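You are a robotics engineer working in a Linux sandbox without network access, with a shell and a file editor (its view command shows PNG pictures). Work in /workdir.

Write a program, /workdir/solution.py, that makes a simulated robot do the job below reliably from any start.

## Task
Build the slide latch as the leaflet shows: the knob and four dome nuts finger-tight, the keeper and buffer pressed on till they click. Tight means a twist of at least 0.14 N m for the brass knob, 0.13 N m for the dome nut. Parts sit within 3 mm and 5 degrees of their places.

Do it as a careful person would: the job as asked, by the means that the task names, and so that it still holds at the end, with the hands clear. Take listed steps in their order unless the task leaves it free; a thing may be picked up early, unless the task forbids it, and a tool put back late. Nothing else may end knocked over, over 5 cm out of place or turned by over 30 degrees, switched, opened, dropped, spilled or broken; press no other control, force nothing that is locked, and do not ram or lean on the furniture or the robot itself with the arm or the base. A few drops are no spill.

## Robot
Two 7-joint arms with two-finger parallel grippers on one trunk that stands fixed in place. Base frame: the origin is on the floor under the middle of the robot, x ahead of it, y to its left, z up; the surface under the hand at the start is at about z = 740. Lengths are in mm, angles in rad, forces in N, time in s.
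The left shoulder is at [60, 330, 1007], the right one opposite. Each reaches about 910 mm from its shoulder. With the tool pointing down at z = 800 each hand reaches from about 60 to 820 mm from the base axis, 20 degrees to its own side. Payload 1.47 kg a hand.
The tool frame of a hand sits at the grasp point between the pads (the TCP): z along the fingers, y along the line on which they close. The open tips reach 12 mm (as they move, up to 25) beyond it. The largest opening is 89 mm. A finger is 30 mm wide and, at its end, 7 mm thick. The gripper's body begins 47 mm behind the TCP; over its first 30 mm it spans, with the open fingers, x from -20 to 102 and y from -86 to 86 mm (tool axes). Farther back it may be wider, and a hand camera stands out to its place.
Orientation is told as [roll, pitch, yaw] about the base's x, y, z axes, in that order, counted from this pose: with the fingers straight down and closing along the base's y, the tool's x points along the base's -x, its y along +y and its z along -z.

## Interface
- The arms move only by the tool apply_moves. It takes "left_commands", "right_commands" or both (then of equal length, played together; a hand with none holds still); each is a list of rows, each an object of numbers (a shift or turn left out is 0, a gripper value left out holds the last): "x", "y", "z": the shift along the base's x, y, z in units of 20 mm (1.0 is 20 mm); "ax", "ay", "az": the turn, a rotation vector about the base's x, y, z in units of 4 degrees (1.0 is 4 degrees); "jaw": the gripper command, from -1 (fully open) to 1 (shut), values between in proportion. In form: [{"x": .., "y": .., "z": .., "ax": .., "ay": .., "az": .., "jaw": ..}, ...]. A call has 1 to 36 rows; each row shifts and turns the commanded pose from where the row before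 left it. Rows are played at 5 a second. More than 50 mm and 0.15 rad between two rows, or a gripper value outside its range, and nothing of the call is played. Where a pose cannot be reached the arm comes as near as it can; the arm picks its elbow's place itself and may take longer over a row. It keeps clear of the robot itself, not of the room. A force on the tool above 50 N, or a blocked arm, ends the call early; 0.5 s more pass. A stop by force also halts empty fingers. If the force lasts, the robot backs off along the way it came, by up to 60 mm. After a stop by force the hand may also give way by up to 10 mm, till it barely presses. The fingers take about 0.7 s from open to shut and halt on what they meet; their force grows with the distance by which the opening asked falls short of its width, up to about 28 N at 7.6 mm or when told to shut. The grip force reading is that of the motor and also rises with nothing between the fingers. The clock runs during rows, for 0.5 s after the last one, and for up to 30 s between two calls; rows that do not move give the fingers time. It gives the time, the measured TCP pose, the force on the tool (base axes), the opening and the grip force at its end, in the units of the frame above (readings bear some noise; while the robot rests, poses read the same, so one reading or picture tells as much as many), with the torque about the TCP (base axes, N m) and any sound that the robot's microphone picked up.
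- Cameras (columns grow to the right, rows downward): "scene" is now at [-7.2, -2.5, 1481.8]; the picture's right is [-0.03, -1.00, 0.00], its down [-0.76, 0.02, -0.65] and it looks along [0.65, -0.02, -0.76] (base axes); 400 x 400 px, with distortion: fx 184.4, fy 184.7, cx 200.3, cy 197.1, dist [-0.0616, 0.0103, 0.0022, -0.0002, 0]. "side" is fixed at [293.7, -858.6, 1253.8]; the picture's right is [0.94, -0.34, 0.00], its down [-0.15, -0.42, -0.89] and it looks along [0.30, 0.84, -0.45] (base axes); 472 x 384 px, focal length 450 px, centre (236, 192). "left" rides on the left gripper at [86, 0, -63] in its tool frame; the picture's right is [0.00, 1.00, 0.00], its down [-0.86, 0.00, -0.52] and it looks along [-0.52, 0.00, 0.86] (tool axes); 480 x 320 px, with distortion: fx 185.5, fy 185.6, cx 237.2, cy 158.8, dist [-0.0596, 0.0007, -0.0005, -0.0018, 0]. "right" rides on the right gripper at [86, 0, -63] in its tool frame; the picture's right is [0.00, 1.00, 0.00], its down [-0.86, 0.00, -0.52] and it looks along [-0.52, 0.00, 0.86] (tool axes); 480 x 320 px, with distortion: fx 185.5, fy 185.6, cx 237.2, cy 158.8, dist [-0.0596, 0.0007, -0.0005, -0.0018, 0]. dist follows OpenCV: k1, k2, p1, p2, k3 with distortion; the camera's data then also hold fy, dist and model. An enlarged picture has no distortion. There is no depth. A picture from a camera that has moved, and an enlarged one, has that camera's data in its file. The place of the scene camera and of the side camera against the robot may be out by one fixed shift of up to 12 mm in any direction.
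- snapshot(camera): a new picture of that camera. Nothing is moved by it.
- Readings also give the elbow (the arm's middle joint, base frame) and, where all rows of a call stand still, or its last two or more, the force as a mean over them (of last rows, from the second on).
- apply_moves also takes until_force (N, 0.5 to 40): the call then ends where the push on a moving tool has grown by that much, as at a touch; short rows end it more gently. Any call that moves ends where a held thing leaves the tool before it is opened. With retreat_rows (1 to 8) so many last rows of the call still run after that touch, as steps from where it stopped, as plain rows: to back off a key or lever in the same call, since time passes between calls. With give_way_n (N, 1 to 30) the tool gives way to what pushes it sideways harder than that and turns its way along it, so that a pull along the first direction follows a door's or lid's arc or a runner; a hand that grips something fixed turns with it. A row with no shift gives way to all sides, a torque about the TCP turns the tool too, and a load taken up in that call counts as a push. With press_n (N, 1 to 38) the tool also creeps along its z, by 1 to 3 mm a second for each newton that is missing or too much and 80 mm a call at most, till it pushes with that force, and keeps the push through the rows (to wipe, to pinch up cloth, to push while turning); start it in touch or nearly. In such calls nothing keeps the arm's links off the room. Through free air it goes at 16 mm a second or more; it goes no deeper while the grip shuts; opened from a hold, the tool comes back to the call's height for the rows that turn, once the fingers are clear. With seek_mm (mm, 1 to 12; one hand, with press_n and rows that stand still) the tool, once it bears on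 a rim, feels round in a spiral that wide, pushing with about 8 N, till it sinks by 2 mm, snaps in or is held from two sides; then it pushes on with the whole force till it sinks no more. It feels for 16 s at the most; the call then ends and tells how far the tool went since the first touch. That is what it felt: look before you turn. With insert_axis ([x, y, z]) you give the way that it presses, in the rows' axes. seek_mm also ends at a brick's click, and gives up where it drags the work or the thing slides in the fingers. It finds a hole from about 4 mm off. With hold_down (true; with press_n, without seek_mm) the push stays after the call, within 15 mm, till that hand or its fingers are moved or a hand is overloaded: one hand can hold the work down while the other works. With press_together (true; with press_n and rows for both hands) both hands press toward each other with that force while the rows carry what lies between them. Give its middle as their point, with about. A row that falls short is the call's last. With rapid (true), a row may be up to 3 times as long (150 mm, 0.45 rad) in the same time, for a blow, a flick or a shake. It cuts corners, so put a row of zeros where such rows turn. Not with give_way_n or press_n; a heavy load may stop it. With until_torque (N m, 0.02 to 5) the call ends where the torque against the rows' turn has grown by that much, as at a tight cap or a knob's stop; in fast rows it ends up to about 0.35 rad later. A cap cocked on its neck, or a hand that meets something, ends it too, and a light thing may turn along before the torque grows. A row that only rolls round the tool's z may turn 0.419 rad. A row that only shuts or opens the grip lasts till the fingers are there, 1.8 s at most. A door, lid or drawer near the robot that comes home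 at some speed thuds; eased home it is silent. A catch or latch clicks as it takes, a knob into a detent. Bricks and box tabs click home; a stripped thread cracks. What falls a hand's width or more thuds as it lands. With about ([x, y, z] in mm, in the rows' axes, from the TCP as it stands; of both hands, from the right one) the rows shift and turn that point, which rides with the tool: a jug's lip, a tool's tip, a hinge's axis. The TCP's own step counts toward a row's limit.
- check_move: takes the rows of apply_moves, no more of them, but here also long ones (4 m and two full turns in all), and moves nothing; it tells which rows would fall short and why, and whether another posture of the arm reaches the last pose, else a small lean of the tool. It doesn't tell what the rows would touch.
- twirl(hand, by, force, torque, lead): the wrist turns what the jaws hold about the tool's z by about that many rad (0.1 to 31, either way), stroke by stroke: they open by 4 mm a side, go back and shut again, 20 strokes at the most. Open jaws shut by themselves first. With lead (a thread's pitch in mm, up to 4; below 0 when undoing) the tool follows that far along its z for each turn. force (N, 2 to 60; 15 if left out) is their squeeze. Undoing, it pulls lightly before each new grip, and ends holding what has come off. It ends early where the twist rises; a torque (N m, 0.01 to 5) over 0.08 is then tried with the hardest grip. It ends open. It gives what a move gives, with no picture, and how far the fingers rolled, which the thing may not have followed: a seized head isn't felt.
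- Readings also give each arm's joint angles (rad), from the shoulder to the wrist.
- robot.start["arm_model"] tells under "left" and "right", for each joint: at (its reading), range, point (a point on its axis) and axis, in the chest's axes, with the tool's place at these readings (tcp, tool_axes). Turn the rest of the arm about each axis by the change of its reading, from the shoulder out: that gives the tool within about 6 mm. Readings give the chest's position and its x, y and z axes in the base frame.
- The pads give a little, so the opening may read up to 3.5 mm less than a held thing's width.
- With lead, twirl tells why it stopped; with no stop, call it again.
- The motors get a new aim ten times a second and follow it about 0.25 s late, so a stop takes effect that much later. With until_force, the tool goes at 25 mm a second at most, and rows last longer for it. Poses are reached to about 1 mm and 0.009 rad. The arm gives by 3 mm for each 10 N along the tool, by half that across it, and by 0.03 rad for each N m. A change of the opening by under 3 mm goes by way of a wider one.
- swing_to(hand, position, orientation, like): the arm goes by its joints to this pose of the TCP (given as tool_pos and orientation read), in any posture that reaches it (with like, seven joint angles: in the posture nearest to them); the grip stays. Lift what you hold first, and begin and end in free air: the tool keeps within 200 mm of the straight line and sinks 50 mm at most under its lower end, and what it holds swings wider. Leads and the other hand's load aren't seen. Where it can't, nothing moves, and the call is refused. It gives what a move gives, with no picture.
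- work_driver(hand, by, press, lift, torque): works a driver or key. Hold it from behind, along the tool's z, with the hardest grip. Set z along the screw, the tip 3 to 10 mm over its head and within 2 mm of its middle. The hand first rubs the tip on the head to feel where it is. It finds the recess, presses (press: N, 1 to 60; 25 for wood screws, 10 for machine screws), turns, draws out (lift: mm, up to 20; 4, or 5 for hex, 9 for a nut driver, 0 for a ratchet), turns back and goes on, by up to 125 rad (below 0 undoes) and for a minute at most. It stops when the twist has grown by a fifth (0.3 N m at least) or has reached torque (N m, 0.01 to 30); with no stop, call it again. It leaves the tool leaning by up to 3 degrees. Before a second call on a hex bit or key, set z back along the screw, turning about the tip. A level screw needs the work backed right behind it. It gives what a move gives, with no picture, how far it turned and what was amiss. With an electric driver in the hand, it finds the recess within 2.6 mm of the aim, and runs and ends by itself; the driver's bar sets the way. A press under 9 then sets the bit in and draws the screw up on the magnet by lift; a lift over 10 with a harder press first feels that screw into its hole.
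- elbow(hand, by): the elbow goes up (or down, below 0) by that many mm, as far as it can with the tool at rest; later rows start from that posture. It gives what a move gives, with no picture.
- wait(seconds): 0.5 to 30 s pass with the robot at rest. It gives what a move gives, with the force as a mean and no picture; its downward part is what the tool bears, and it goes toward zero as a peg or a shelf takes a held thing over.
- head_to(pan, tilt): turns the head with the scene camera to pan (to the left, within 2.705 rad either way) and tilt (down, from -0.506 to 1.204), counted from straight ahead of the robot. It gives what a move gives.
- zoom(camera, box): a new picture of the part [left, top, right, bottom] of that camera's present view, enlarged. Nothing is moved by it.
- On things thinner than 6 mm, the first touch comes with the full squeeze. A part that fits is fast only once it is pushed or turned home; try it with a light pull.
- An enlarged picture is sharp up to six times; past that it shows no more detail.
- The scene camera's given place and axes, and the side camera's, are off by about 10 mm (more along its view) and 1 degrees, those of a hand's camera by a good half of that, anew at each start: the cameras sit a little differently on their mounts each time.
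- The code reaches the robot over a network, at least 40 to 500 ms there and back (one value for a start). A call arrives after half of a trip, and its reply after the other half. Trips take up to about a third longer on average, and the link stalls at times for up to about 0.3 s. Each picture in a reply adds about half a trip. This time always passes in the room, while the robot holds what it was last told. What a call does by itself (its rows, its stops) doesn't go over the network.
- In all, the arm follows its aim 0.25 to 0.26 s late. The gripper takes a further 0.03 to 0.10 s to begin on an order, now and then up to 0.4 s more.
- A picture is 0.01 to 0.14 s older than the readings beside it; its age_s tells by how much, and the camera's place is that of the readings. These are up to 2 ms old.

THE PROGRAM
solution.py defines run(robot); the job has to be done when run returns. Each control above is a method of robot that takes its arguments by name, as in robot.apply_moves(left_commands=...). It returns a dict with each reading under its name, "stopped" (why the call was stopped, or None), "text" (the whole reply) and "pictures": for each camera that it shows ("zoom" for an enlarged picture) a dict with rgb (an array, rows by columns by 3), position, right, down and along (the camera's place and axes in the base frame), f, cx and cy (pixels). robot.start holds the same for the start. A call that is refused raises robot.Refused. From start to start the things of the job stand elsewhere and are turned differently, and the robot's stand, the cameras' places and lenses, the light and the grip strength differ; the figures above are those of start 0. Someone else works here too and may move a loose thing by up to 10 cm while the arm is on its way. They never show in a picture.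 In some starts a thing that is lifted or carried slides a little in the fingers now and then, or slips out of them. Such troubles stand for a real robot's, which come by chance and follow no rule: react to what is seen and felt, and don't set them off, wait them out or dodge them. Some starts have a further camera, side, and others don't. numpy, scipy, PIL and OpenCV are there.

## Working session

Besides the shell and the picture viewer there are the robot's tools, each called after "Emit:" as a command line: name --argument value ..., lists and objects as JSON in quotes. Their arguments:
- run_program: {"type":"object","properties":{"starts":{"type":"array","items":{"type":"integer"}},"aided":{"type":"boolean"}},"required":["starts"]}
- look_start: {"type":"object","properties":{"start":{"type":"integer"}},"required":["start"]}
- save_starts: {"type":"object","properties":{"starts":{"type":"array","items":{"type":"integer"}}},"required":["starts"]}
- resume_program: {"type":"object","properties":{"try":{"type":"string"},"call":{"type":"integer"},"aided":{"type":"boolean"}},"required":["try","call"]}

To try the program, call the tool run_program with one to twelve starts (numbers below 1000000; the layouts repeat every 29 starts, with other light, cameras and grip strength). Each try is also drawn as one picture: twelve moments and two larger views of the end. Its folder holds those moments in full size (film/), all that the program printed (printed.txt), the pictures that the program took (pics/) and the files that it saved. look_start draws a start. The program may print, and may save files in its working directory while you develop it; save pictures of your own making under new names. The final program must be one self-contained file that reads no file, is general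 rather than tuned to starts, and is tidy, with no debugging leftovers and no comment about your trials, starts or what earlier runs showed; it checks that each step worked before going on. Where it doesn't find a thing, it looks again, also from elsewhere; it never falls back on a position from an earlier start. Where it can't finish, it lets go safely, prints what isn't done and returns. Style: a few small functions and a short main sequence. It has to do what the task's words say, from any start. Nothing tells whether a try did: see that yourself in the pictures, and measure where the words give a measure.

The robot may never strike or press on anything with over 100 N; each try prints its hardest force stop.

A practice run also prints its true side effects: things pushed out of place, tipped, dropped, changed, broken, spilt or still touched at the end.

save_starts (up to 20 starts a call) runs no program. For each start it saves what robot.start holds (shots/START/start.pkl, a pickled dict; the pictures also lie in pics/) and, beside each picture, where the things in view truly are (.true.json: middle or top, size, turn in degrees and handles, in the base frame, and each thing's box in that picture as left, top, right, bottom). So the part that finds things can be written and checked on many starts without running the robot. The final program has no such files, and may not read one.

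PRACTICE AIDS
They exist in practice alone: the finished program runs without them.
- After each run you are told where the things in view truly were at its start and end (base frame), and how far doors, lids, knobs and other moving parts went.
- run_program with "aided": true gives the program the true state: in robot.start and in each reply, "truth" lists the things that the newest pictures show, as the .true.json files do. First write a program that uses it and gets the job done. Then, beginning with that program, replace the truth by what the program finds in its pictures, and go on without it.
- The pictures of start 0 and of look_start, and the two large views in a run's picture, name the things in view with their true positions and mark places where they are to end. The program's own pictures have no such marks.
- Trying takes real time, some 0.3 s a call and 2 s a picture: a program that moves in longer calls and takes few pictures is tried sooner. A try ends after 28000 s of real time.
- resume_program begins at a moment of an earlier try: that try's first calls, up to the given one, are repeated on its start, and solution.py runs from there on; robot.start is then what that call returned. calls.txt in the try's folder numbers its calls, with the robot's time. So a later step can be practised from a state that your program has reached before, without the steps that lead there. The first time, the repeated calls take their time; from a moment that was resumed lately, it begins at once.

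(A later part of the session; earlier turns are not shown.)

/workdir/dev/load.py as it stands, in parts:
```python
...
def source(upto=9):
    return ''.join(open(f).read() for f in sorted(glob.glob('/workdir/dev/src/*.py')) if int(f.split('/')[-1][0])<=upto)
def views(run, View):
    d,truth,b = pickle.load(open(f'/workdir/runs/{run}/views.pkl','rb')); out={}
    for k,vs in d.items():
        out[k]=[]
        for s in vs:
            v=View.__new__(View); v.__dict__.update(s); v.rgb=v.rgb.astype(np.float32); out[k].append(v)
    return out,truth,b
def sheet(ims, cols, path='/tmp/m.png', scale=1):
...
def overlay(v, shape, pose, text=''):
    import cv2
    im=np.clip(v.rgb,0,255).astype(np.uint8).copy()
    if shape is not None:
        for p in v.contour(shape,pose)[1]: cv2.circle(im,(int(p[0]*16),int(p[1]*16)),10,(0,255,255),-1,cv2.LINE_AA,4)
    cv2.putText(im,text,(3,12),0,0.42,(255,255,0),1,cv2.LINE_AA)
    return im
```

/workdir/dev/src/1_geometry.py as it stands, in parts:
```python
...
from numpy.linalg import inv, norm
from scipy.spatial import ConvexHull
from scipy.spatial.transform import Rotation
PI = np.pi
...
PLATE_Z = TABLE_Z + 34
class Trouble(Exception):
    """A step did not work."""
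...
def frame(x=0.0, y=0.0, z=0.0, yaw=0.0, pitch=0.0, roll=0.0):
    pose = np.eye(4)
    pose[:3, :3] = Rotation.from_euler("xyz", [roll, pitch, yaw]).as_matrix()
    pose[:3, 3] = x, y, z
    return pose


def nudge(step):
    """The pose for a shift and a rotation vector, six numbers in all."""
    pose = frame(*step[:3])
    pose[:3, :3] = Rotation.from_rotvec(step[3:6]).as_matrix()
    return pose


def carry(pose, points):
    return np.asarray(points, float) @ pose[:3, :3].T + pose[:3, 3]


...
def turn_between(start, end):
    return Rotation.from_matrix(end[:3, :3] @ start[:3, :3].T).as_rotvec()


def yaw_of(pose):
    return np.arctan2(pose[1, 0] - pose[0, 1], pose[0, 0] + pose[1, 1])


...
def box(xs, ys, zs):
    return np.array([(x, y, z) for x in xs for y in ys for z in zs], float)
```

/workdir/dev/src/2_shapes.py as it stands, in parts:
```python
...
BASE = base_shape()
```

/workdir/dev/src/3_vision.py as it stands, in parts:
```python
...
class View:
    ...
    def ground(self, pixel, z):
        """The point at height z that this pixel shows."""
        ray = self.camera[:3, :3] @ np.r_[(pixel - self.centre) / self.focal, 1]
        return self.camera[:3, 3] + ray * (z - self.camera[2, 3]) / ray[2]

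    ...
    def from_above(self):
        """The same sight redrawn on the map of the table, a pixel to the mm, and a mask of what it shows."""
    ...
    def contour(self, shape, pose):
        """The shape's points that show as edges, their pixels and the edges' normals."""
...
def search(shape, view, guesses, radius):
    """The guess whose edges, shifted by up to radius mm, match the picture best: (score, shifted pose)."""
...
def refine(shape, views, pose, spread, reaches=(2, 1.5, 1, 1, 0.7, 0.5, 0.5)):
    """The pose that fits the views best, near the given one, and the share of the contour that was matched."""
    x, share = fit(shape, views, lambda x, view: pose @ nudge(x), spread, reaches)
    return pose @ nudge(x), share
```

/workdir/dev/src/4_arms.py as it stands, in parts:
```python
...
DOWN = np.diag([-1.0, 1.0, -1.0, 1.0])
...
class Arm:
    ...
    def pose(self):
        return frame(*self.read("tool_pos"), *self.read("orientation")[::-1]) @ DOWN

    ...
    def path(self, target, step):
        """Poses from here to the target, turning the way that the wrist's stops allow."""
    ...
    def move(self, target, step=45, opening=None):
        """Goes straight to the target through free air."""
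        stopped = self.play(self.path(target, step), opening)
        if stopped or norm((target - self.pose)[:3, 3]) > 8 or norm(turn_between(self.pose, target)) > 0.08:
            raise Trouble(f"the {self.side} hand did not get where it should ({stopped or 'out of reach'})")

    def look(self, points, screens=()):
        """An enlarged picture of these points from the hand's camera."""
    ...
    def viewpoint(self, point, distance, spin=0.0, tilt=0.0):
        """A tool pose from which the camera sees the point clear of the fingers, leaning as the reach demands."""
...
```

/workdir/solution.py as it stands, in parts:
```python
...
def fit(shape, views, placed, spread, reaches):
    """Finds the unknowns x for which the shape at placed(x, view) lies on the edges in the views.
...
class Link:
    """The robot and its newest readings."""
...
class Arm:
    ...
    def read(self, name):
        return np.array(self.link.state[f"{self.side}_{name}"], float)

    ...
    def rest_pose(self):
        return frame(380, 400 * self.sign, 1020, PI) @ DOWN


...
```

```bash
cd /workdir && cat dev/src/3_vision.py dev/src/4_arms.py
```

```text
# ---------------------------------------------------------------- vision

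MAP_SIZE = (900, 1400)


def on_map(points):
    """Column and row on the map of the table, which shows it as the robot faces it."""
    return (700, 1050) - np.asarray(points)[..., 1::-1]


def hidden(solids, points, eye):
    """Which of the points lie behind one of the convex solids, seen from the eye."""
    behind = np.zeros(len(points), bool)
    for corners in solids:
        planes = ConvexHull(corners).equations
        start = points @ planes[:, :3].T + planes[:, 3] + 0.25
        end = eye @ planes[:, :3].T + planes[:, 3] + 0.25
        crossing = start / np.where(start == end, 1, start - end)
        enter = np.where(start > 0, np.where(end <= 0, crossing, 2), 0).max(1)
        leave = np.where((start <= 0) & (end > 0), crossing, 1).min(1)
        behind |= enter < leave
    return behind


class View:
    """An enlarged picture, the camera's pose and the solids that may stand in the way."""

    def __init__(self, rgb, focal, centre, camera, screens=()):
        self.rgb, self.focal, self.centre, self.camera = rgb, focal, centre, camera
        self.size = np.array(rgb.shape[1::-1])
        self.screens = list(screens)

    def pixels(self, points, pose=np.eye(4)):
        seen = carry(inv(self.camera) @ pose, points)
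        return seen[..., :2] / np.maximum(seen[..., 2:], 1) * self.focal + self.centre

    def scale(self, pose):
        """Pixels per mm at this pose."""
        return self.focal / (inv(self.camera) @ pose)[2, 3]

    def ground(self, pixel, z):
        """The point at height z that this pixel shows."""
        ray = self.camera[:3, :3] @ np.r_[(pixel - self.centre) / self.focal, 1]
        return self.camera[:3, 3] + ray * (z - self.camera[2, 3]) / ray[2]

    def colours(self, pixels):
        pixels = np.asarray(pixels, np.float32)
        return cv2.remap(self.rgb, pixels[..., 0], pixels[..., 1], cv2.INTER_CUBIC, borderMode=cv2.BORDER_REPLICATE)

    def inside(self, pixels, border=4):
        return ((pixels > border) & (pixels < self.size - border)).all(-1)

    def covered(self, solids):
        """A mask of the pixels that these solids cover."""
        mask = np.zeros(self.rgb.shape[:2], np.uint8)
        for corners in solids:
            cv2.fillConvexPoly(mask, cv2.convexHull(np.round(self.pixels(corners)).astype(np.int32)), 1)
        return mask > 0

    def from_above(self):
        """The same sight redrawn on the map of the table, a pixel to the mm, and a mask of what it shows."""
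        eye = self.camera[:3, 3]
        camera = frame(*eye, -PI / 2, 0, PI)
        top = View(np.zeros(MAP_SIZE), eye[2] - TABLE_Z, on_map(eye), camera, self.screens)
        corners = box((500, 600), (0, 100), (TABLE_Z,))
        warp = cv2.getPerspectiveTransform(*(view.pixels(corners).astype(np.float32) for view in (self, top)))
        top.rgb = cv2.warpPerspective(self.rgb, warp, MAP_SIZE[::-1], borderMode=cv2.BORDER_REPLICATE)
        shown = cv2.warpPerspective(np.float32(~self.covered(self.screens)), warp, MAP_SIZE[::-1]) > 0.99
        return top, shown

    def contour(self, shape, pose):
        """The shape's points that show as edges, their pixels and the edges' normals."""
        eye = (inv(pose) @ self.camera)[:3, 3]
        sight = eye - shape.points
        sight /= norm(sight, axis=1, keepdims=True)
        facing = np.abs((sight * shape.ways).sum(1))
        shown = np.where(shape.skin, facing < 0.034, facing < 0.96) & self.inside(self.pixels(shape.points, pose))
        tangents = np.where(shape.skin[:, None], np.cross(shape.ways, sight), shape.ways)[shown]
        points = shape.points[shown]
        shown = ~hidden(shape.solids + [carry(inv(pose), solid) for solid in self.screens], points, eye)
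        points, pixels = points[shown], self.pixels(points[shown], pose)
        along = self.pixels(points + 0.1 * tangents[shown], pose) - pixels
        return points, pixels, along[:, ::-1] * (-1, 1) / norm(along, axis=1, keepdims=True)

    def edge_offsets(self, pixels, normals, reach):
        """How far along each normal the likeliest edge lies, in pixels, and how strong it is."""
        steps = np.arange(-np.ceil(reach) - 1, np.ceil(reach) + 1.1, 0.5)
        lines = pixels[:, None] + normals[:, None] * steps[:, None]
        sideways = normals[:, None, ::-1] * (1, -1)
        profile = np.mean([self.colours(lines + sideways * shift) for shift in (-2, -1, 0, 1, 2)], 0)
        slope, steps = norm(profile[:, 2:] - profile[:, :-2], axis=2), steps[2:-2]
        before, here, after = slope[:, :-2], slope[:, 1:-1], slope[:, 2:]
        merit = np.sqrt(here) * (here > before) * (here >= after) * np.exp(-(steps / reach) ** 2)
        best = np.arange(len(pixels)), merit.argmax(1)
        vertex = (before - after)[best] / np.minimum((before - 2 * here + after)[best], -1e-6) / 4
        return steps[best[1]] + np.clip(vertex, -0.5, 0.5), here[best] * (merit[best] > 0)

    def edge_field(self, shrink):
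        """The local edge direction as cosine and sine of twice its angle, faded out where there is no edge."""
        small = cv2.resize(self.rgb, None, fx=shrink, fy=shrink, interpolation=cv2.INTER_AREA)
        across, down = (cv2.Sobel(small, -1, *order) / 8 for order in ((1, 0), (0, 1)))
        tensor = np.dstack([(across ** 2 - down ** 2).sum(2), 2 * (across * down).sum(2)])
        field = tensor / ((across ** 2 + down ** 2).sum(2, keepdims=True) + 25)
        return cv2.GaussianBlur(field, (0, 0), 0.7)


def search(shape, view, guesses, radius):
    """The guess whose edges, shifted by up to radius mm, match the picture best: (score, shifted pose)."""
    shrink = min(1.0, 1.3 / view.scale(guesses[0]))
    span = int(radius * view.scale(guesses[0]) * shrink) + 1
    field = np.pad(view.edge_field(shrink), ((span + 1, span + 1), (span + 1, span + 1), (0, 0)))
    best = -1.0, guesses[0]
    for guess in guesses:
        _, pixels, normals = view.contour(shape, guess)
        if len(pixels) < 12:
            continue
        doubled = np.c_[normals[:, 0] ** 2 - normals[:, 1] ** 2, 2 * normals.prod(1)].astype(np.float32)
        scores = sum(field[v + 1:v + 2 * span + 2, u + 1:u + 2 * span + 2] @ way
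                     for (u, v), way in zip(((pixels + 0.5) * shrink).astype(int), doubled)) / (len(pixels) + 10)
        if scores.max() > best[0]:
            shift = (np.array(np.unravel_index(scores.argmax(), scores.shape))[::-1] - span) / shrink
            middle = carry(guess, shape.points.mean(0))
            best = scores.max(), frame(*view.ground(view.pixels(middle) + shift, middle[2]) - middle) @ guess
    return best


def fit(shape, views, placed, spread, reaches):
    """Finds the unknowns x for which the shape at placed(x, view) lies on the edges in the views.

    spread is each unknown's likely size; reaches tells round by round how far to look for an edge, in mm.
    Gives x and the share of the contour that was matched.
    """
    spread = np.array(spread, float)
    x, matched = np.zeros(len(spread)), [[False]]
    for reach in reaches:
        rows, gaps, matched = [np.diag(1 / spread)], [-x / spread], [[False] * 5]
        for view in views:
            pose = placed(x, view)
            points, pixels, normals = view.contour(shape, pose)
            if not len(points):
                continue
            scale = view.scale(pose)
            offsets, strength = view.edge_offsets(pixels, normals, max(2.0, reach * scale))
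            slopes = [((view.pixels(points, placed(x + step, view)) - pixels) * normals).sum(1) / 1e-4
                      for step in np.eye(len(x)) * 1e-4]
            weight = np.sqrt(np.minimum(strength / 8, 1) * (strength > 1.5)) / (1 + (2 * offsets / scale / reach) ** 2)
            rows.append(np.transpose(slopes) * weight[:, None] / scale / reach)
            gaps.append(offsets * weight / scale / reach)
            matched.append((strength > 2) & (np.abs(offsets) < max(1.0, 0.4 * scale)))
        x = x + np.linalg.lstsq(np.vstack(rows), np.concatenate(gaps), rcond=None)[0]
    return x, np.concatenate(matched).mean()


def refine(shape, views, pose, spread, reaches=(2, 1.5, 1, 1, 0.7, 0.5, 0.5)):
    """The pose that fits the views best, near the given one, and the share of the contour that was matched."""
    x, share = fit(shape, views, lambda x, view: pose @ nudge(x), spread, reaches)
    return pose @ nudge(x), share


# ---------------------------------------------------------------- arms

DOWN = np.diag([-1.0, 1.0, -1.0, 1.0])
CAMERA_ON_TOOL = frame(86, 0, -63, pitch=-0.5438) @ frame(yaw=PI / 2)
REACH = 634  # from shoulder to wrist, with the elbow still a little bent
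FULL_OPENING = 89


class Link:
    """The robot and its newest readings."""

    def __init__(self, robot):
        self.robot = robot
        self.state = robot.start

    def call(self, control, **arguments):
        try:
            reply = getattr(self.robot, control)(**arguments)
        except self.robot.Refused as refusal:
            raise Trouble(f"{control} was refused: {refusal}") from None
        if "left_tool_pos" in reply:
            self.state = reply
        return reply


class Arm:
    def __init__(self, link, side):
        self.link, self.side = link, side
        self.sign = 1 if side == "left" else -1
        self.shoulder = np.array([60, 330 * self.sign, 1007.0])
        self.mount = CAMERA_ON_TOOL

    def read(self, name):
        return np.array(self.link.state[f"{self.side}_{name}"], float)

    @property
    def pose(self):
        return frame(*self.read("tool_pos"), *self.read("orientation")[::-1]) @ DOWN

    @property
    def opening(self):
        return float(self.read("width"))

    def heading(self, point):
        return np.arctan2(*(point[:2] - self.shoulder[:2])[::-1])

    def spin(self, pose):
        """The wrist's turn at a pose: 0 with the camera facing the shoulder, and at its stops near +-PI."""
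        return wrap(yaw_of(pose @ DOWN) - self.heading(pose[:3, 3]) - PI)

    def stretch(self, pose):
        """The distance from shoulder to wrist that a pose needs."""
        way = carry(pose, (0, 0, -246.8)) - self.shoulder
        along = way @ pose[:3, 2]
        return np.hypot(along, norm(way - along * pose[:3, 2]) - 76)

    def reaches(self, pose):
        return 190 < self.stretch(pose) < REACH and abs(self.spin(pose)) < 2.45

    def path(self, target, step):
        """Poses from here to the target, turning the way that the wrist's stops allow."""
        start = self.pose
        wound = self.sign * self.read("joint angles")[6]
        turn = self.spin(target) - wound - wrap(self.spin(start) - wound)
        turn += self.heading(target[:3, 3]) - self.heading(start[:3, 3])
        leans = [turn_between(frame(yaw=yaw_of(pose @ DOWN)), pose @ DOWN) for pose in (start, target)]
        ends = np.c_[[start[:3, 3], target[:3, 3]], leans]
        count = int(max(norm(ends[1, :3] - ends[0, :3]) / step, (abs(turn) + norm(leans[1] - leans[0])) / 0.14)) + 1
        return [nudge(ends[0] + (ends[1] - ends[0]) * share) @ frame(yaw=yaw_of(start @ DOWN) + turn * share) @ DOWN
                for share in np.linspace(0, 1, count + 1)[1:]]

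    def play(self, poses, opening=None, **options):
        """Leads the tool through the poses; gives the reason if it was stopped."""
        rows = []
        for before, after in zip([self.pose] + poses, poses):
            step = np.r_[(after - before)[:3, 3] / 20, np.degrees(turn_between(before, after)) / 4]
            rows.append(dict(zip(("x", "y", "z", "ax", "ay", "az"), step.tolist())))
        if opening is not None:
            rows[0]["jaw"] = float(np.clip(1 - 2 * opening / FULL_OPENING, -1, 1))
        for first in range(0, len(rows), 36):
            reply = self.link.call("apply_moves", **{f"{self.side}_commands": rows[first:first + 36]}, **options)
            if reply["stopped"]:
                return reply["stopped"]
        return None

    def move(self, target, step=45, opening=None):
        """Goes straight to the target through free air."""
        stopped = self.play(self.path(target, step), opening)
        if stopped or norm((target - self.pose)[:3, 3]) > 8 or norm(turn_between(self.pose, target)) > 0.08:
            raise Trouble(f"the {self.side} hand did not get where it should ({stopped or 'out of reach'})")

    def look(self, points, screens=()):
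        """An enlarged picture of these points from the hand's camera."""
        camera, lens = self.pose @ self.mount, self.link.robot.start["pictures"][self.side]
        seen = carry(inv(camera), points)
        flat = seen[:, :2] / np.maximum(seen[:, 2:], 1)
        square = np.minimum((flat ** 2).sum(1, keepdims=True), 3)
        pixels = flat * (1 + lens["dist"][0] * square + lens["dist"][1] * square ** 2) * lens["f"]
        size = np.array(lens["rgb"].shape[1::-1])
        low, high = (np.clip(corner + (lens["cx"], lens["cy"]), 0, size) for corner in (pixels.min(0), pixels.max(0)))
        half = size / 2 * np.clip(((high - low) / size).max(), 1 / 6, 0.9)
        middle = np.clip((low + high) / 2, half, size - half)
        reply = self.link.call("zoom", camera=self.side, box=np.r_[middle - half, middle + half].tolist())
        fingers = [carry(self.pose, solid) for solid in finger_solids(self.opening, 0.7)]
        picture = reply["pictures"]["zoom"]
        rgb = cv2.GaussianBlur(picture["rgb"].astype(np.float32), (0, 0), 0.8)
        return View(rgb, picture["f"], np.array([picture["cx"], picture["cy"]]) - 0.5, camera, fingers + list(screens))

    def viewpoint(self, point, distance, spin=0.0, tilt=0.0):
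        """A tool pose from which the camera sees the point clear of the fingers, leaning as the reach demands."""
        heading = self.heading(point)
        pose = frame(yaw=heading + PI + spin, pitch=tilt) @ DOWN
        pose[:3, 3] = point - carry(pose @ self.mount, (0, -0.2 * distance, distance))
        for lean in np.arange(0, 0.9, 0.05):
            leant = turned(pose, point, lean * np.array([np.sin(heading), -np.cos(heading), 0]))
            if self.stretch(leant) < REACH - 10:
                return leant
        raise Trouble(f"the {self.side} hand cannot get a look at {np.round(point)}")

    def rest_pose(self):
        return frame(380, 400 * self.sign, 1020, PI) @ DOWN
```

```bash
cd /workdir && cat dev/e4.py dev/load.py dev/debug.py dev/mont.py
```

```text
BASES = {0:(675,-80),1:(675,-80),2:(675,-30),3:(525,-80),4:(625,-30),5:(575,-30),6:(675,-30),7:(725,-130),8:(575,-30),9:(725,-30),10:(575,-80),11:(625,20),12:(625,20),13:(675,-30),14:(575,-30)}
def run(robot):
    link = Link(robot); L, R = Arm(link,'left'), Arm(link,'right')
    wheel = [t for t in robot.start['truth'] if t['name']=='cracked wheel']
    out = {}
    R.move(frame(400,-100,1080,0,-0.3)@DOWN) if L.pose[1,3]>400 else None
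    L.move(L.rest_pose())
    R.move(frame(400,-100,1080,0,-0.3)@DOWN)
    out['first'] = R.look(box((440,830),(-330,220),(PLATE_Z,)))
    wheel = wheel or [t for t in link.state['truth'] if t['name']=='cracked wheel']
    if wheel: bx,by = wheel[0]['centre'][0]+80, wheel[0]['centre'][1]-410
    else: bx,by = 625,0
    print('base guess',bx,by)
    base = frame(bx,by,PLATE_Z,-PI/2)
    for arm in (R,L):
        u = -20 if arm is R else -70
        c = carry(base,(u,0,10)); vs=[]
        for spin,tilt,d in ((-1.7*arm.sign,0.1,190),(0,-0.05,170),(0,0.5,230),(1.7*arm.sign,0.1,190)):
            p = arm.viewpoint(c,d,spin,tilt)
            arm.move(p); print(arm.side,p[:3,3],round(arm.stretch(p)),round(arm.spin(p),2),arm.read('joint angles'))
            v = arm.look(carry(base,box((u-70,u+70),(-40,40),(0,)))); v.tool = arm.pose; vs.append(v)
        out['cal',arm.side]=vs; vs=[]
        y = by-150 if arm is R else by+270
        for x in (bx+40,bx-170):
            p = frame(yaw=PI,pitch=0.35)@DOWN; p[:3,3] = np.array([x,y,TABLE_Z+340])-carry(p,arm.mount[:3,3])
            arm.move(p); v = arm.look(carry(arm.pose@arm.mount,box((-70,70),(-80,20),(100,)))); v.tool=arm.pose; vs.append(v)
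        out['survey',arm.side]=vs
        arm.move(arm.rest_pose())
    import pickle
    pickle.dump(({k:[dict(vars(v),rgb=v.rgb.astype(np.float16)) for v in (vs if isinstance(vs,list) else [vs])] for k,vs in out.items()},robot.start['truth']+link.state['truth'],(bx,by)),open('views.pkl','wb'))
import glob, pickle, sys
import numpy as np
from PIL import Image
np.set_printoptions(precision=2, suppress=True, linewidth=200)
def source(upto=9):
    return ''.join(open(f).read() for f in sorted(glob.glob('/workdir/dev/src/*.py')) if int(f.split('/')[-1][0])<=upto)
def views(run, View):
    d,truth,b = pickle.load(open(f'/workdir/runs/{run}/views.pkl','rb')); out={}
    for k,vs in d.items():
        out[k]=[]
        for s in vs:
            v=View.__new__(View); v.__dict__.update(s); v.rgb=v.rgb.astype(np.float32); out[k].append(v)
    return out,truth,b
def sheet(ims, cols, path='/tmp/m.png', scale=1):
    ims=[np.clip(i,0,255).astype(np.uint8) for i in ims]
    ims=[np.dstack([i]*3) if i.ndim==2 else i for i in ims]
    h=max(i.shape[0] for i in ims); w=max(i.shape[1] for i in ims)
    W=np.zeros((h*((len(ims)+cols-1)//cols),w*cols,3),np.uint8)
    for k,i in enumerate(ims): W[(k//cols)*h:(k//cols)*h+i.shape[0],(k%cols)*w:(k%cols)*w+i.shape[1]]=i
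    im=Image.fromarray(W)
    if scale!=1: im=im.resize((int(im.width*scale),int(im.height*scale)),Image.LANCZOS)
    im.save(path)
def overlay(v, shape, pose, text=''):
    import cv2
    im=np.clip(v.rgb,0,255).astype(np.uint8).copy()
    if shape is not None:
        for p in v.contour(shape,pose)[1]: cv2.circle(im,(int(p[0]*16),int(p[1]*16)),10,(0,255,255),-1,cv2.LINE_AA,4)
    cv2.putText(im,text,(3,12),0,0.42,(255,255,0),1,cv2.LINE_AA)
    return im


# ================================================================ development harness
import pickle as _pickle, time as _time, traceback as _tb
np.set_printoptions(precision=2, suppress=True, linewidth=200)


class Recorder:
    def __init__(self, robot):
        self._r = robot; self.start = robot.start; self.Refused = robot.Refused; self.log = []; self.n = 0

    def __getattr__(self, name):
        def call(**kw):
            try:
                reply = getattr(self._r, name)(**kw)
            except self._r.Refused as e:
                self.log.append((name, kw, str(e))); self.n += 1
                raise
            self.n += 1
            self.log.append((name, kw, reply))
            return reply
        return call


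_run = run


def run(robot):
    global REC
    REC = rec = Recorder(robot)
    t0 = _time.time()
    try:
        _run(rec)
    except Exception:
        _tb.print_exc(file=__import__('sys').stdout)
    finally:
        if not getattr(robot, 'replay', False):
            _pickle.dump((robot.start, rec.log), open('log.pkl', 'wb'))
        print('calls', len(rec.log), 'pictures', sum(n == 'zoom' for n, _, _ in rec.log), 'real s', round(_time.time() - t0))
import sys
from PIL import Image, ImageDraw
def mont(files, out, cols=4, flip=True, scale=1.0):
    ims=[Image.open(f).convert('RGB') for f in files]
    if flip: ims=[i.rotate(180) for i in ims]
    if scale!=1: ims=[i.resize((int(i.width*scale),int(i.height*scale)),Image.LANCZOS) for i in ims]
    w=max(i.width for i in ims); h=max(i.height for i in ims)
    W=Image.new('RGB',(w*cols,h*((len(ims)+cols-1)//cols)))
    for k,(f,im) in enumerate(zip(files,ims)):
        ImageDraw.Draw(im).text((3,3),f.split('/')[-1][:-4],fill=(255,255,0))
        W.paste(im,((k%cols)*w,(k//cols)*h))
    W.save(out)
if __name__=='__main__':
    mont(sys.argv[5:], sys.argv[1], int(sys.argv[2]), int(sys.argv[3]), float(sys.argv[4]))
```

View /workdir/start0/pics/000_side.png

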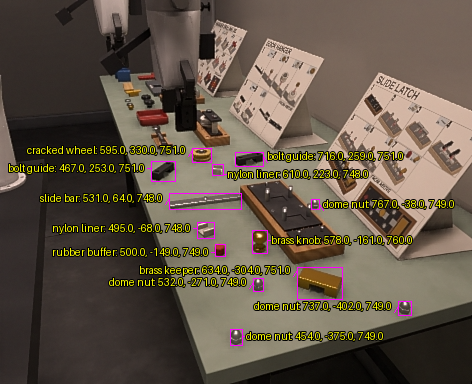

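```bash
cd /workdir && ls runs/002_start0/pics runs/003_start0/pics runs/006_start0 runs/006_start0/pics; python3 -c "
import pickle
s=pickle.load(open('shots/0/start.pkl','rb'))
print(s.keys())
import json,glob
for f in glob.glob('shots/0/pics/*scene*.true.json'):
    for t in json.load(open(f)): print(t)
"
```

```text
runs/002_start0/pics:
000_left.json
000_left.png
000_right.json
000_right.png
000_scene.json
000_scene.png
000_side.json
000_side.png
001_zoom.json
001_zoom.png
002_zoom.json
002_zoom.png
003_zoom.json
003_zoom.png
004_zoom.json
004_zoom.png
005_zoom.json
005_zoom.png
006_zoom.json
006_zoom.png

runs/003_start0/pics:
000_left.json
000_left.png
000_right.json
000_right.png
000_scene.json
000_scene.png
000_side.json
000_side.png
002_right.json
002_right.png
003_zoom.json
003_zoom.png
004_zoom.json
004_zoom.png
005_zoom.json
005_zoom.png
006_zoom.json
006_zoom.png
007_zoom.json
007_zoom.png
008_zoom.json
008_zoom.png
009_zoom.json
009_zoom.png
010_zoom.json
010_zoom.png
011_zoom.json
011_zoom.png
012_zoom.json
012_zoom.png
013_zoom.json
013_zoom.png
014_zoom.json
014_zoom.png
017_right.json
017_right.png
018_zoom.json
018_zoom.png
020_zoom.json
020_zoom.png
022_zoom.json
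022_zoom.png
025_zoom.json
025_zoom.png
027_zoom.json
027_zoom.png
029_zoom.json
029_zoom.png
032_zoom.json
032_zoom.png
034_zoom.json
034_zoom.png
036_zoom.json
036_zoom.png
039_zoom.json
039_zoom.png
041_zoom.json
041_zoom.png
043_zoom.json
043_zoom.png
046_zoom.json
046_zoom.png
048_zoom.json
048_zoom.png
051_zoom.json
051_zoom.png
053_zoom.json
053_zoom.png
055_zoom.json
055_zoom.png
058_zoom.json
058_zoom.png
060_zoom.json
060_zoom.png
064_zoom.json
064_zoom.png
066_zoom.json
066_zoom.png
068_zoom.json
068_zoom.png
071_zoom.json
071_zoom.png
073_zoom.json
073_zoom.png
075_zoom.json
075_zoom.png

runs/006_start0:
calls.txt
film
film.png
pics
printed.txt
solution.py
views.pkl

runs/006_start0/pics:
000_left.json
000_left.png
000_right.json
000_right.png
000_scene.json
000_scene.png
000_side.json
000_side.png
004_zoom.json
004_zoom.png
006_zoom.json
006_zoom.png
009_zoom.json
009_zoom.png
011_zoom.json
011_zoom.png
014_zoom.json
014_zoom.png
016_zoom.json
016_zoom.png
019_zoom.json
019_zoom.png
023_zoom.json
023_zoom.png
025_zoom.json
025_zoom.png
028_zoom.json
028_zoom.png
030_zoom.json
030_zoom.png
033_zoom.json
033_zoom.png
035_zoom.json
035_zoom.png
dict_keys(['stopped', 'text', 'clock', 'left_tool_pos', 'left_orientation', 'left_contact_force', 'left_ft_torque', 'left_width', 'left_finger_force', 'left_joint angles', 'left_elbow', 'right_tool_pos', 'right_orientation', 'right_contact_force', 'right_ft_torque', 'right_width', 'right_finger_force', 'right_joint angles', 'right_elbow', 'chest position', 'chest axes', 'head pan, tilt', 'pictures', 'arm_model'])
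time_s
things
```

```bash
cd /workdir && sed -i 's/^from scipy.spatial import ConvexHull/from scipy.optimize import least_squares\nfrom scipy.spatial import ConvexHull/' dev/src/1_geometry.py && cat > dev/src/5_base.py <<'EOF'
# ---------------------------------------------------------------- the base and the cameras

def find_base(arm):
    """Looks over the table till it sees the base; gives its rough pose."""
    for y in (-100, -300, 100):
        arm.move(frame(400, y, 1080, 0, -0.3) @ DOWN)
        view = arm.look(box((440, 830), (y - 230, y + 320), (PLATE_Z,)))
        middle = frame(630, y + 45, PLATE_Z, -PI / 2)
        guesses = [middle @ frame(yaw=yaw) for yaw in np.arange(-0.15, 0.16, 0.03)]
        _, rough = search(BASE, view.from_above()[0], guesses, 220)
        base, share = max((sight_base(view, rough @ frame(yaw=yaw)) for yaw in (0, PI)), key=lambda found: found[1])
        if share > 0.7:
            return frame(*base[:2, 3], PLATE_Z, yaw_of(base))
    raise Trouble("the base was not found")


def sight_base(view, base):
    """Where the base seems to be in a view whose camera pose is only roughly known, and how well it matches."""
    guesses = [base @ frame(z=z, yaw=yaw) for z in (-9, -4.5, 0, 4.5, 9) for yaw in (-0.02, 0, 0.02)]
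    return refine(BASE, [view], search(BASE, view, guesses, 25)[1], (3, 3, 5, 0.02, 0.02, 0.02))


def calibrate(arm, base, doubt):
    """Sets the pose of the hand's camera from views of the base; gives the base's pose, in doubt by so many mm."""
    sightings = []
    for along, spin, tilt, distance in ((0, -1.7, 0.1, 190), (-90, 0, 0, 180), (90, 0, 0, 180), (0, 0, 0.5, 230),
                                        (0, 1.7, 0.1, 190)):
        along = min(along, 0) - 30 if base[0, 0] * 0 + arm.sign * base[1, 0] < 0 and arm.sign > 0 else along
        arm.move(arm.viewpoint(carry(base, (along, 0, 10)), distance, spin * arm.sign, tilt))
        view = arm.look(carry(base, box((along - 70, along + 70), (-40, 40), (0,))))
        seen, share = sight_base(view, base)
        if share > 0.7:
            sightings.append((view, seen))
    return solve_mount(arm, base, doubt, sightings)


def solve_mount(arm, base, doubt, sightings):
    spread = np.r_[6, 6, 6, 0.015, 0.015, 0.015, doubt * np.array([1, 1, 0.05, 0.002])]
    marks = [(view, view.contour(BASE, seen)) for view, seen in sightings]

    def placed(x, view):
        return view.camera @ inv(view.camera @ nudge(x[:6])) @ base @ frame(*x[6:])

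    def gaps(x):
        return np.concatenate([x / spread] + [(view.pixels(points[::8], placed(x, view)) - pixels[::8]).ravel()
                                              for view, (points, pixels, _) in marks])

    rough = least_squares(gaps, 0 * spread, x_scale=spread, loss="soft_l1").x
    x, share = fit(BASE, [view for view, _ in marks], lambda x, view: placed(rough + x, view), spread, (1, 0.7, 0.5, 0.5))
    if len(marks) < 3 or share < 0.7:
        raise Trouble(f"the {arm.side} camera could not be set against the base")
    arm.mount = arm.mount @ nudge((rough + x)[:6])
    return base @ frame(*(rough + x)[6:])
EOF
cat > /tmp/t1.py <<'EOF'
import sys,time; sys.path.insert(0,'/workdir/dev')
from load import *
exec(source(5))
class A: side='x'
for run in ('006_start0','006_start3','006_start7','006_start9'):
    V,truth,b=views(run,View)
    base=frame(b[0]+4,b[1]-5,PLATE_Z,-PI/2+0.01)
    for side in ('right','left'):
        t=time.time()
        s=[(v,)+sight_base(v,base) for v in V['cal',side]]
        a=A(); a.mount=np.eye(4)
        B=solve_mount(a,base,10 if side=='right' else 0.1,[(v,p) for v,p,sh in s if sh>0.7])
        print(run,side,np.array([x[2] for x in s]),a.mount[:3,3],1000*turn_between(np.eye(4),a.mount),B[:3,3],round(1000*(yaw_of(B)+PI/2),1),round(time.time()-t,1))
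        base=B
EOF
python3 /tmp/t1.py
```

```text
006_start0 right [0.82 0.94 0.89 0.88] [0.55 2.23 0.32] [  0.57   5.61 -12.87] [675.42 -79.95 774.36] 24.9 0.4Traceback (most recent call last):
  File "/tmp/t1.py", line 12, in <module>
    B=solve_mount(a,base,10 if side=='right' else 0.1,[(v,p) for v,p,sh in s if sh>0.7])
  File "<string>", line 533, in solve_mount
Trouble: the x camera could not be set against the base
```

```bash
cd /workdir && cat > /tmp/t1.py <<'EOF'
import sys,time; sys.path.insert(0,'/workdir/dev')
from load import *
exec(source(5))
ims=[]
for run in ('006_start0','006_start3','006_start7','006_start9'):
    V,truth,b=views(run,View)
    base=frame(b[0],b[1],PLATE_Z,-PI/2)
    for side in ('right','left'):
        for v in V['cal',side]:
            p,sh=sight_base(v,base); d=inv(base)@p
            print(run,side,round(sh,2),d[:3,3],1000*turn_between(np.eye(4),d))
            if run=='006_start0': ims.append(overlay(v,BASE,p,f'{sh:.2f}'))
sheet(ims,4,scale=0.8)
EOF
python3 /tmp/t1.py
```

```text
006_start0 right 0.91 [-1.31 -1.85 -0.18] [ 0.79  1.53 10.66]
006_start0 right 0.94 [-1.59  1.28 -0.98] [-2.08 -5.13 12.93]
006_start0 right 0.89 [-2.32  1.48  0.77] [-0.45 -5.86  9.41]
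006_start0 right 0.88 [ 1.86  1.83 -0.46] [-1.64  1.09 11.88]
006_start0 left 0.76 [-1.99  6.52  4.9 ] [ -0.55   1.38 -11.01]
006_start0 left 0.49 [-6.46 -4.97  2.45] [-23.01   1.38 -21.54]
006_start0 left 0.93 [-8.07 -5.28  1.04] [  1.11  -3.23 -13.38]
006_start0 left 0.64 [ 5.42 -7.14  2.68] [-7.33 -7.73 -7.6 ]
006_start3 right 0.93 [-5.57 -4.12 10.54] [ 6.72  3.95 -2.2 ]
006_start3 right 0.33 [ 5.3   7.35 -1.07] [ 21.94  -0.88 -13.5 ]
006_start3 right 0.97 [-0.21  2.25 12.94] [ 0.34 -7.87 -4.96]
006_start3 right 0.92 [ 7.81  2.43 10.86] [-9.18 -1.12 -3.35]
006_start3 left 0.57 [ 7.63 -2.82  6.42] [ -9.57  -3.49 -15.02]
006_start3 left 0.4 [-0.24  9.12  6.95] [-17.41  11.62 -13.84]
006_start3 left 0.95 [-1.53  6.46  8.64] [  4.22  -0.21 -13.97]
006_start3 left 0.44 [-13.98  -1.53   7.65] [ 6.45 -9.68 -8.25]
006_start7 right 0.81 [ 8.77 -1.55 -1.94] [  3.22 -11.61  -1.58]
006_start7 right 0.95 [-2.23 -7.73 -0.2 ] [ 0.1  -5.6  -1.24]
006_start7 right 0.9 [-3.41 -6.36 -2.53] [ 0.56 -0.09 -0.71]
006_start7 right 0.87 [-7.74  4.1   0.65] [-0.97  0.46 -0.89]
006_start7 left 0.49 [-1.86  8.33 -5.8 ] [18.21 -9.01 13.4 ]
006_start7 left 0.89 [-4.33 -3.61 -4.87] [6.76 1.36 7.99]
006_start7 left 0.89 [-3.49 -1.75 -6.15] [ 1.25 -1.94  8.87]
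006_start7 left 0.42 [10.9  -1.83 -9.1 ] [ 2.21 17.9  16.86]
006_start9 right 0.9 [-2.37 -0.77 10.5 ] [-5.61 -0.23  2.83]
006_start9 right 0.94 [-0.06  3.72  9.26] [-0.05  0.35  2.36]
006_start9 right 0.91 [ 1.78 -0.9  10.28] [0.05 1.41 3.13]
006_start9 right 0.92 [ 2.84 -0.88 10.24] [ 4.04 -1.54  2.71]
006_start9 left 0.96 [-3.35 -2.99 -4.24] [-8.41  5.7  -4.37]
006_start9 left 0.96 [ 2.78 -4.07 -3.39] [-6.26 -6.46 -2.32]
006_start9 left 0.92 [ 4.32 -2.85 -3.47] [-6.72 -5.4  -8.99]
006_start9 left 0.92 [ 2.99  3.46 -2.87] [ 9.53 -7.31 -3.06]
```

View /tmp/m.png

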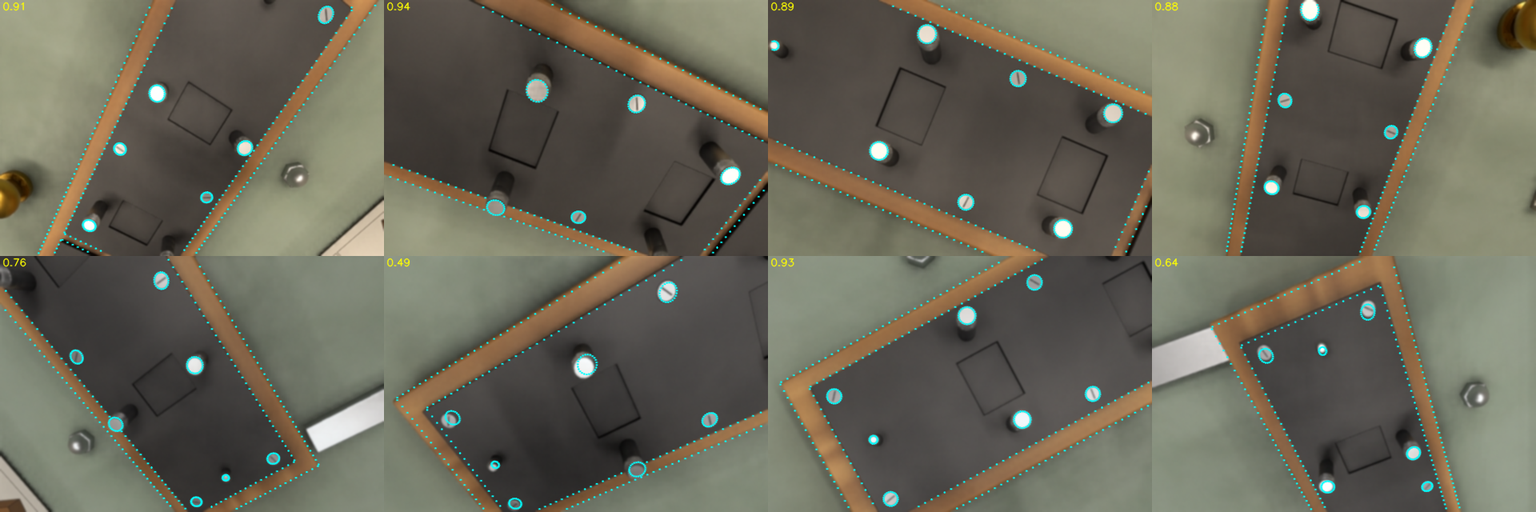

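```bash
cd /workdir && cat > dev/src/5_base.py <<'EOF'
# ---------------------------------------------------------------- the base and the cameras

def find_base(arm):
    """Looks over the table till it sees the base; gives its rough pose."""
    for y in (-100, -300, 100):
        arm.move(frame(400, y, 1080, 0, -0.3) @ DOWN)
        view = arm.look(box((440, 830), (y - 230, y + 320), (PLATE_Z,)))
        guesses = [frame(630, y + 45, PLATE_Z, yaw - PI / 2) for yaw in np.arange(-0.15, 0.16, 0.03)]
        _, rough = search(BASE, view.from_above()[0], guesses, 220)
        base, share = max((sight_base(view, rough @ frame(yaw=yaw)) for yaw in (0, PI)), key=lambda found: found[1])
        if share > 0.7:
            return frame(*view.ground(view.pixels(base[:3, 3]), PLATE_Z), yaw_of(base))
    raise Trouble("the base was not found")


def sight_base(view, base):
    """Where the base seems to be in a view whose camera pose is only roughly known, and how well it matches."""
    best = base, 0.0
    for z in (0, 5, -5, 10, -10, 15, -15):
        _, rough = search(BASE, view, [base @ frame(z=z, yaw=yaw) for yaw in (-0.02, -0.01, 0, 0.01, 0.02)], 25)
        found = refine(BASE, [view], rough, (3, 3, 5, 0.01, 0.01, 0.02), (3, 3, 2, 2, 1.5, 1.5, 1, 1, 0.7, 0.5, 0.5))
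        best = max(best, found, key=lambda found: found[1])
        if best[1] > 0.85:
            break
    return best


def calibrate(arm, base, doubt):
    """Sets the pose of the hand's camera from views of the base; gives the base's pose, in doubt by so many mm."""
    spread = np.r_[6, 6, 6, 0.015, 0.015, 0.015, doubt * np.array([1, 1, 0.05, 0.002])]
    x, marks = 0 * spread, []

    def placed(x, view):
        return view.camera @ inv(view.camera @ nudge(x[:6])) @ base @ frame(*x[6:])

    def gaps(x):
        return np.concatenate([x / spread] + [(view.pixels(points[::20], placed(x, view)) - pixels[::20]).ravel()
                                              for view, (points, pixels, _) in marks])

    for along, spin, tilt, distance in calibration_looks(arm, base):
        arm.move(arm.viewpoint(carry(base, (along, 0, 10)), distance, spin, tilt))
        view = arm.look(carry(base, box((along - 70, along + 70), (-40, 40), (0,))))
        seen, share = sight_base(view, placed(x, view))
        if share > 0.7:
            marks.append((view, view.contour(BASE, seen)))
            x = least_squares(gaps, x, x_scale=spread, loss="soft_l1").x
        print(arm.side, round(share, 2), x * np.r_[1, 1, 1, 1e3, 1e3, 1e3, 1, 1, 1, 1e3])  # DEBUG
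    x, share = fit(BASE, [view for view, _ in marks], placed, spread, (1, 0.7, 0.5, 0.5, 0.5), x)
    print(arm.side, round(share, 2), x * np.r_[1, 1, 1, 1e3, 1e3, 1e3, 1, 1, 1, 1e3], 'final')  # DEBUG
    if len(marks) < 3 or share < 0.7:
        raise Trouble(f"the {arm.side} camera could not be set against the base")
    arm.mount = arm.mount @ nudge(x[:6])
    return base @ frame(*x[6:])


def calibration_looks(arm, base):
    """Where along the base to look, with which spin and tilt of the hand, and from how far."""
    near = 90 * np.sign(arm.sign * base[1, 0])
    far = -near if arm.sign * base[1, 3] > -50 else 0
    return ((near / 3, 0, 0.5, 230), (near / 3, -1.7 * arm.sign, 0.1, 190), (far, 0, 0, 180), (near, 0, 0, 180),
            (near / 3, 1.7 * arm.sign, 0.1, 190))
EOF
python3 - <<'EOF'
import re
p='/workdir/dev/src/3_vision.py'; s=open(p).read()
s=s.replace("def fit(shape, views, placed, spread, reaches):","def fit(shape, views, placed, spread, reaches, x=0.0):")
s=s.replace("    x, matched = np.zeros(len(spread)), [[False]]\n","    x, matched = x + 0 * spread, [[False]]\n")
open(p,'w').write(s)
EOF
cat > dev/build.sh <<'EOF'
#!/bin/bash
# usage: build.sh MAXDIGIT extra.py...
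cd /workdir; n=$1; shift
(for f in dev/src/[1-$n]*.py; do cat $f; echo; echo; done; cat "$@" dev/debug.py) > solution.py
python3 -m py_compile solution.py && rm -rf __pycache__
EOF
chmod +x dev/build.sh
cat > dev/e5.py <<'EOF'
def run(robot):
    link = Link(robot); L, R = Arm(link,'left'), Arm(link,'right')
    L.move(L.rest_pose())
    base = find_base(R); print('rough', base[:3,3], 1000*(yaw_of(base)+PI/2))
    base = calibrate(R, base, 10); R.move(R.rest_pose()); print('base', base[:3,3], 1000*(yaw_of(base)+PI/2))
    b2 = calibrate(L, base, 10); L.move(L.rest_pose()); print('base', b2[:3,3], 1000*(yaw_of(b2)+PI/2))
    print('STATE', repr([m.round(6).tolist() for m in (base, L.mount, R.mount)]))
EOF
dev/build.sh 5 dev/e5.py
```

```text
(no output)
```

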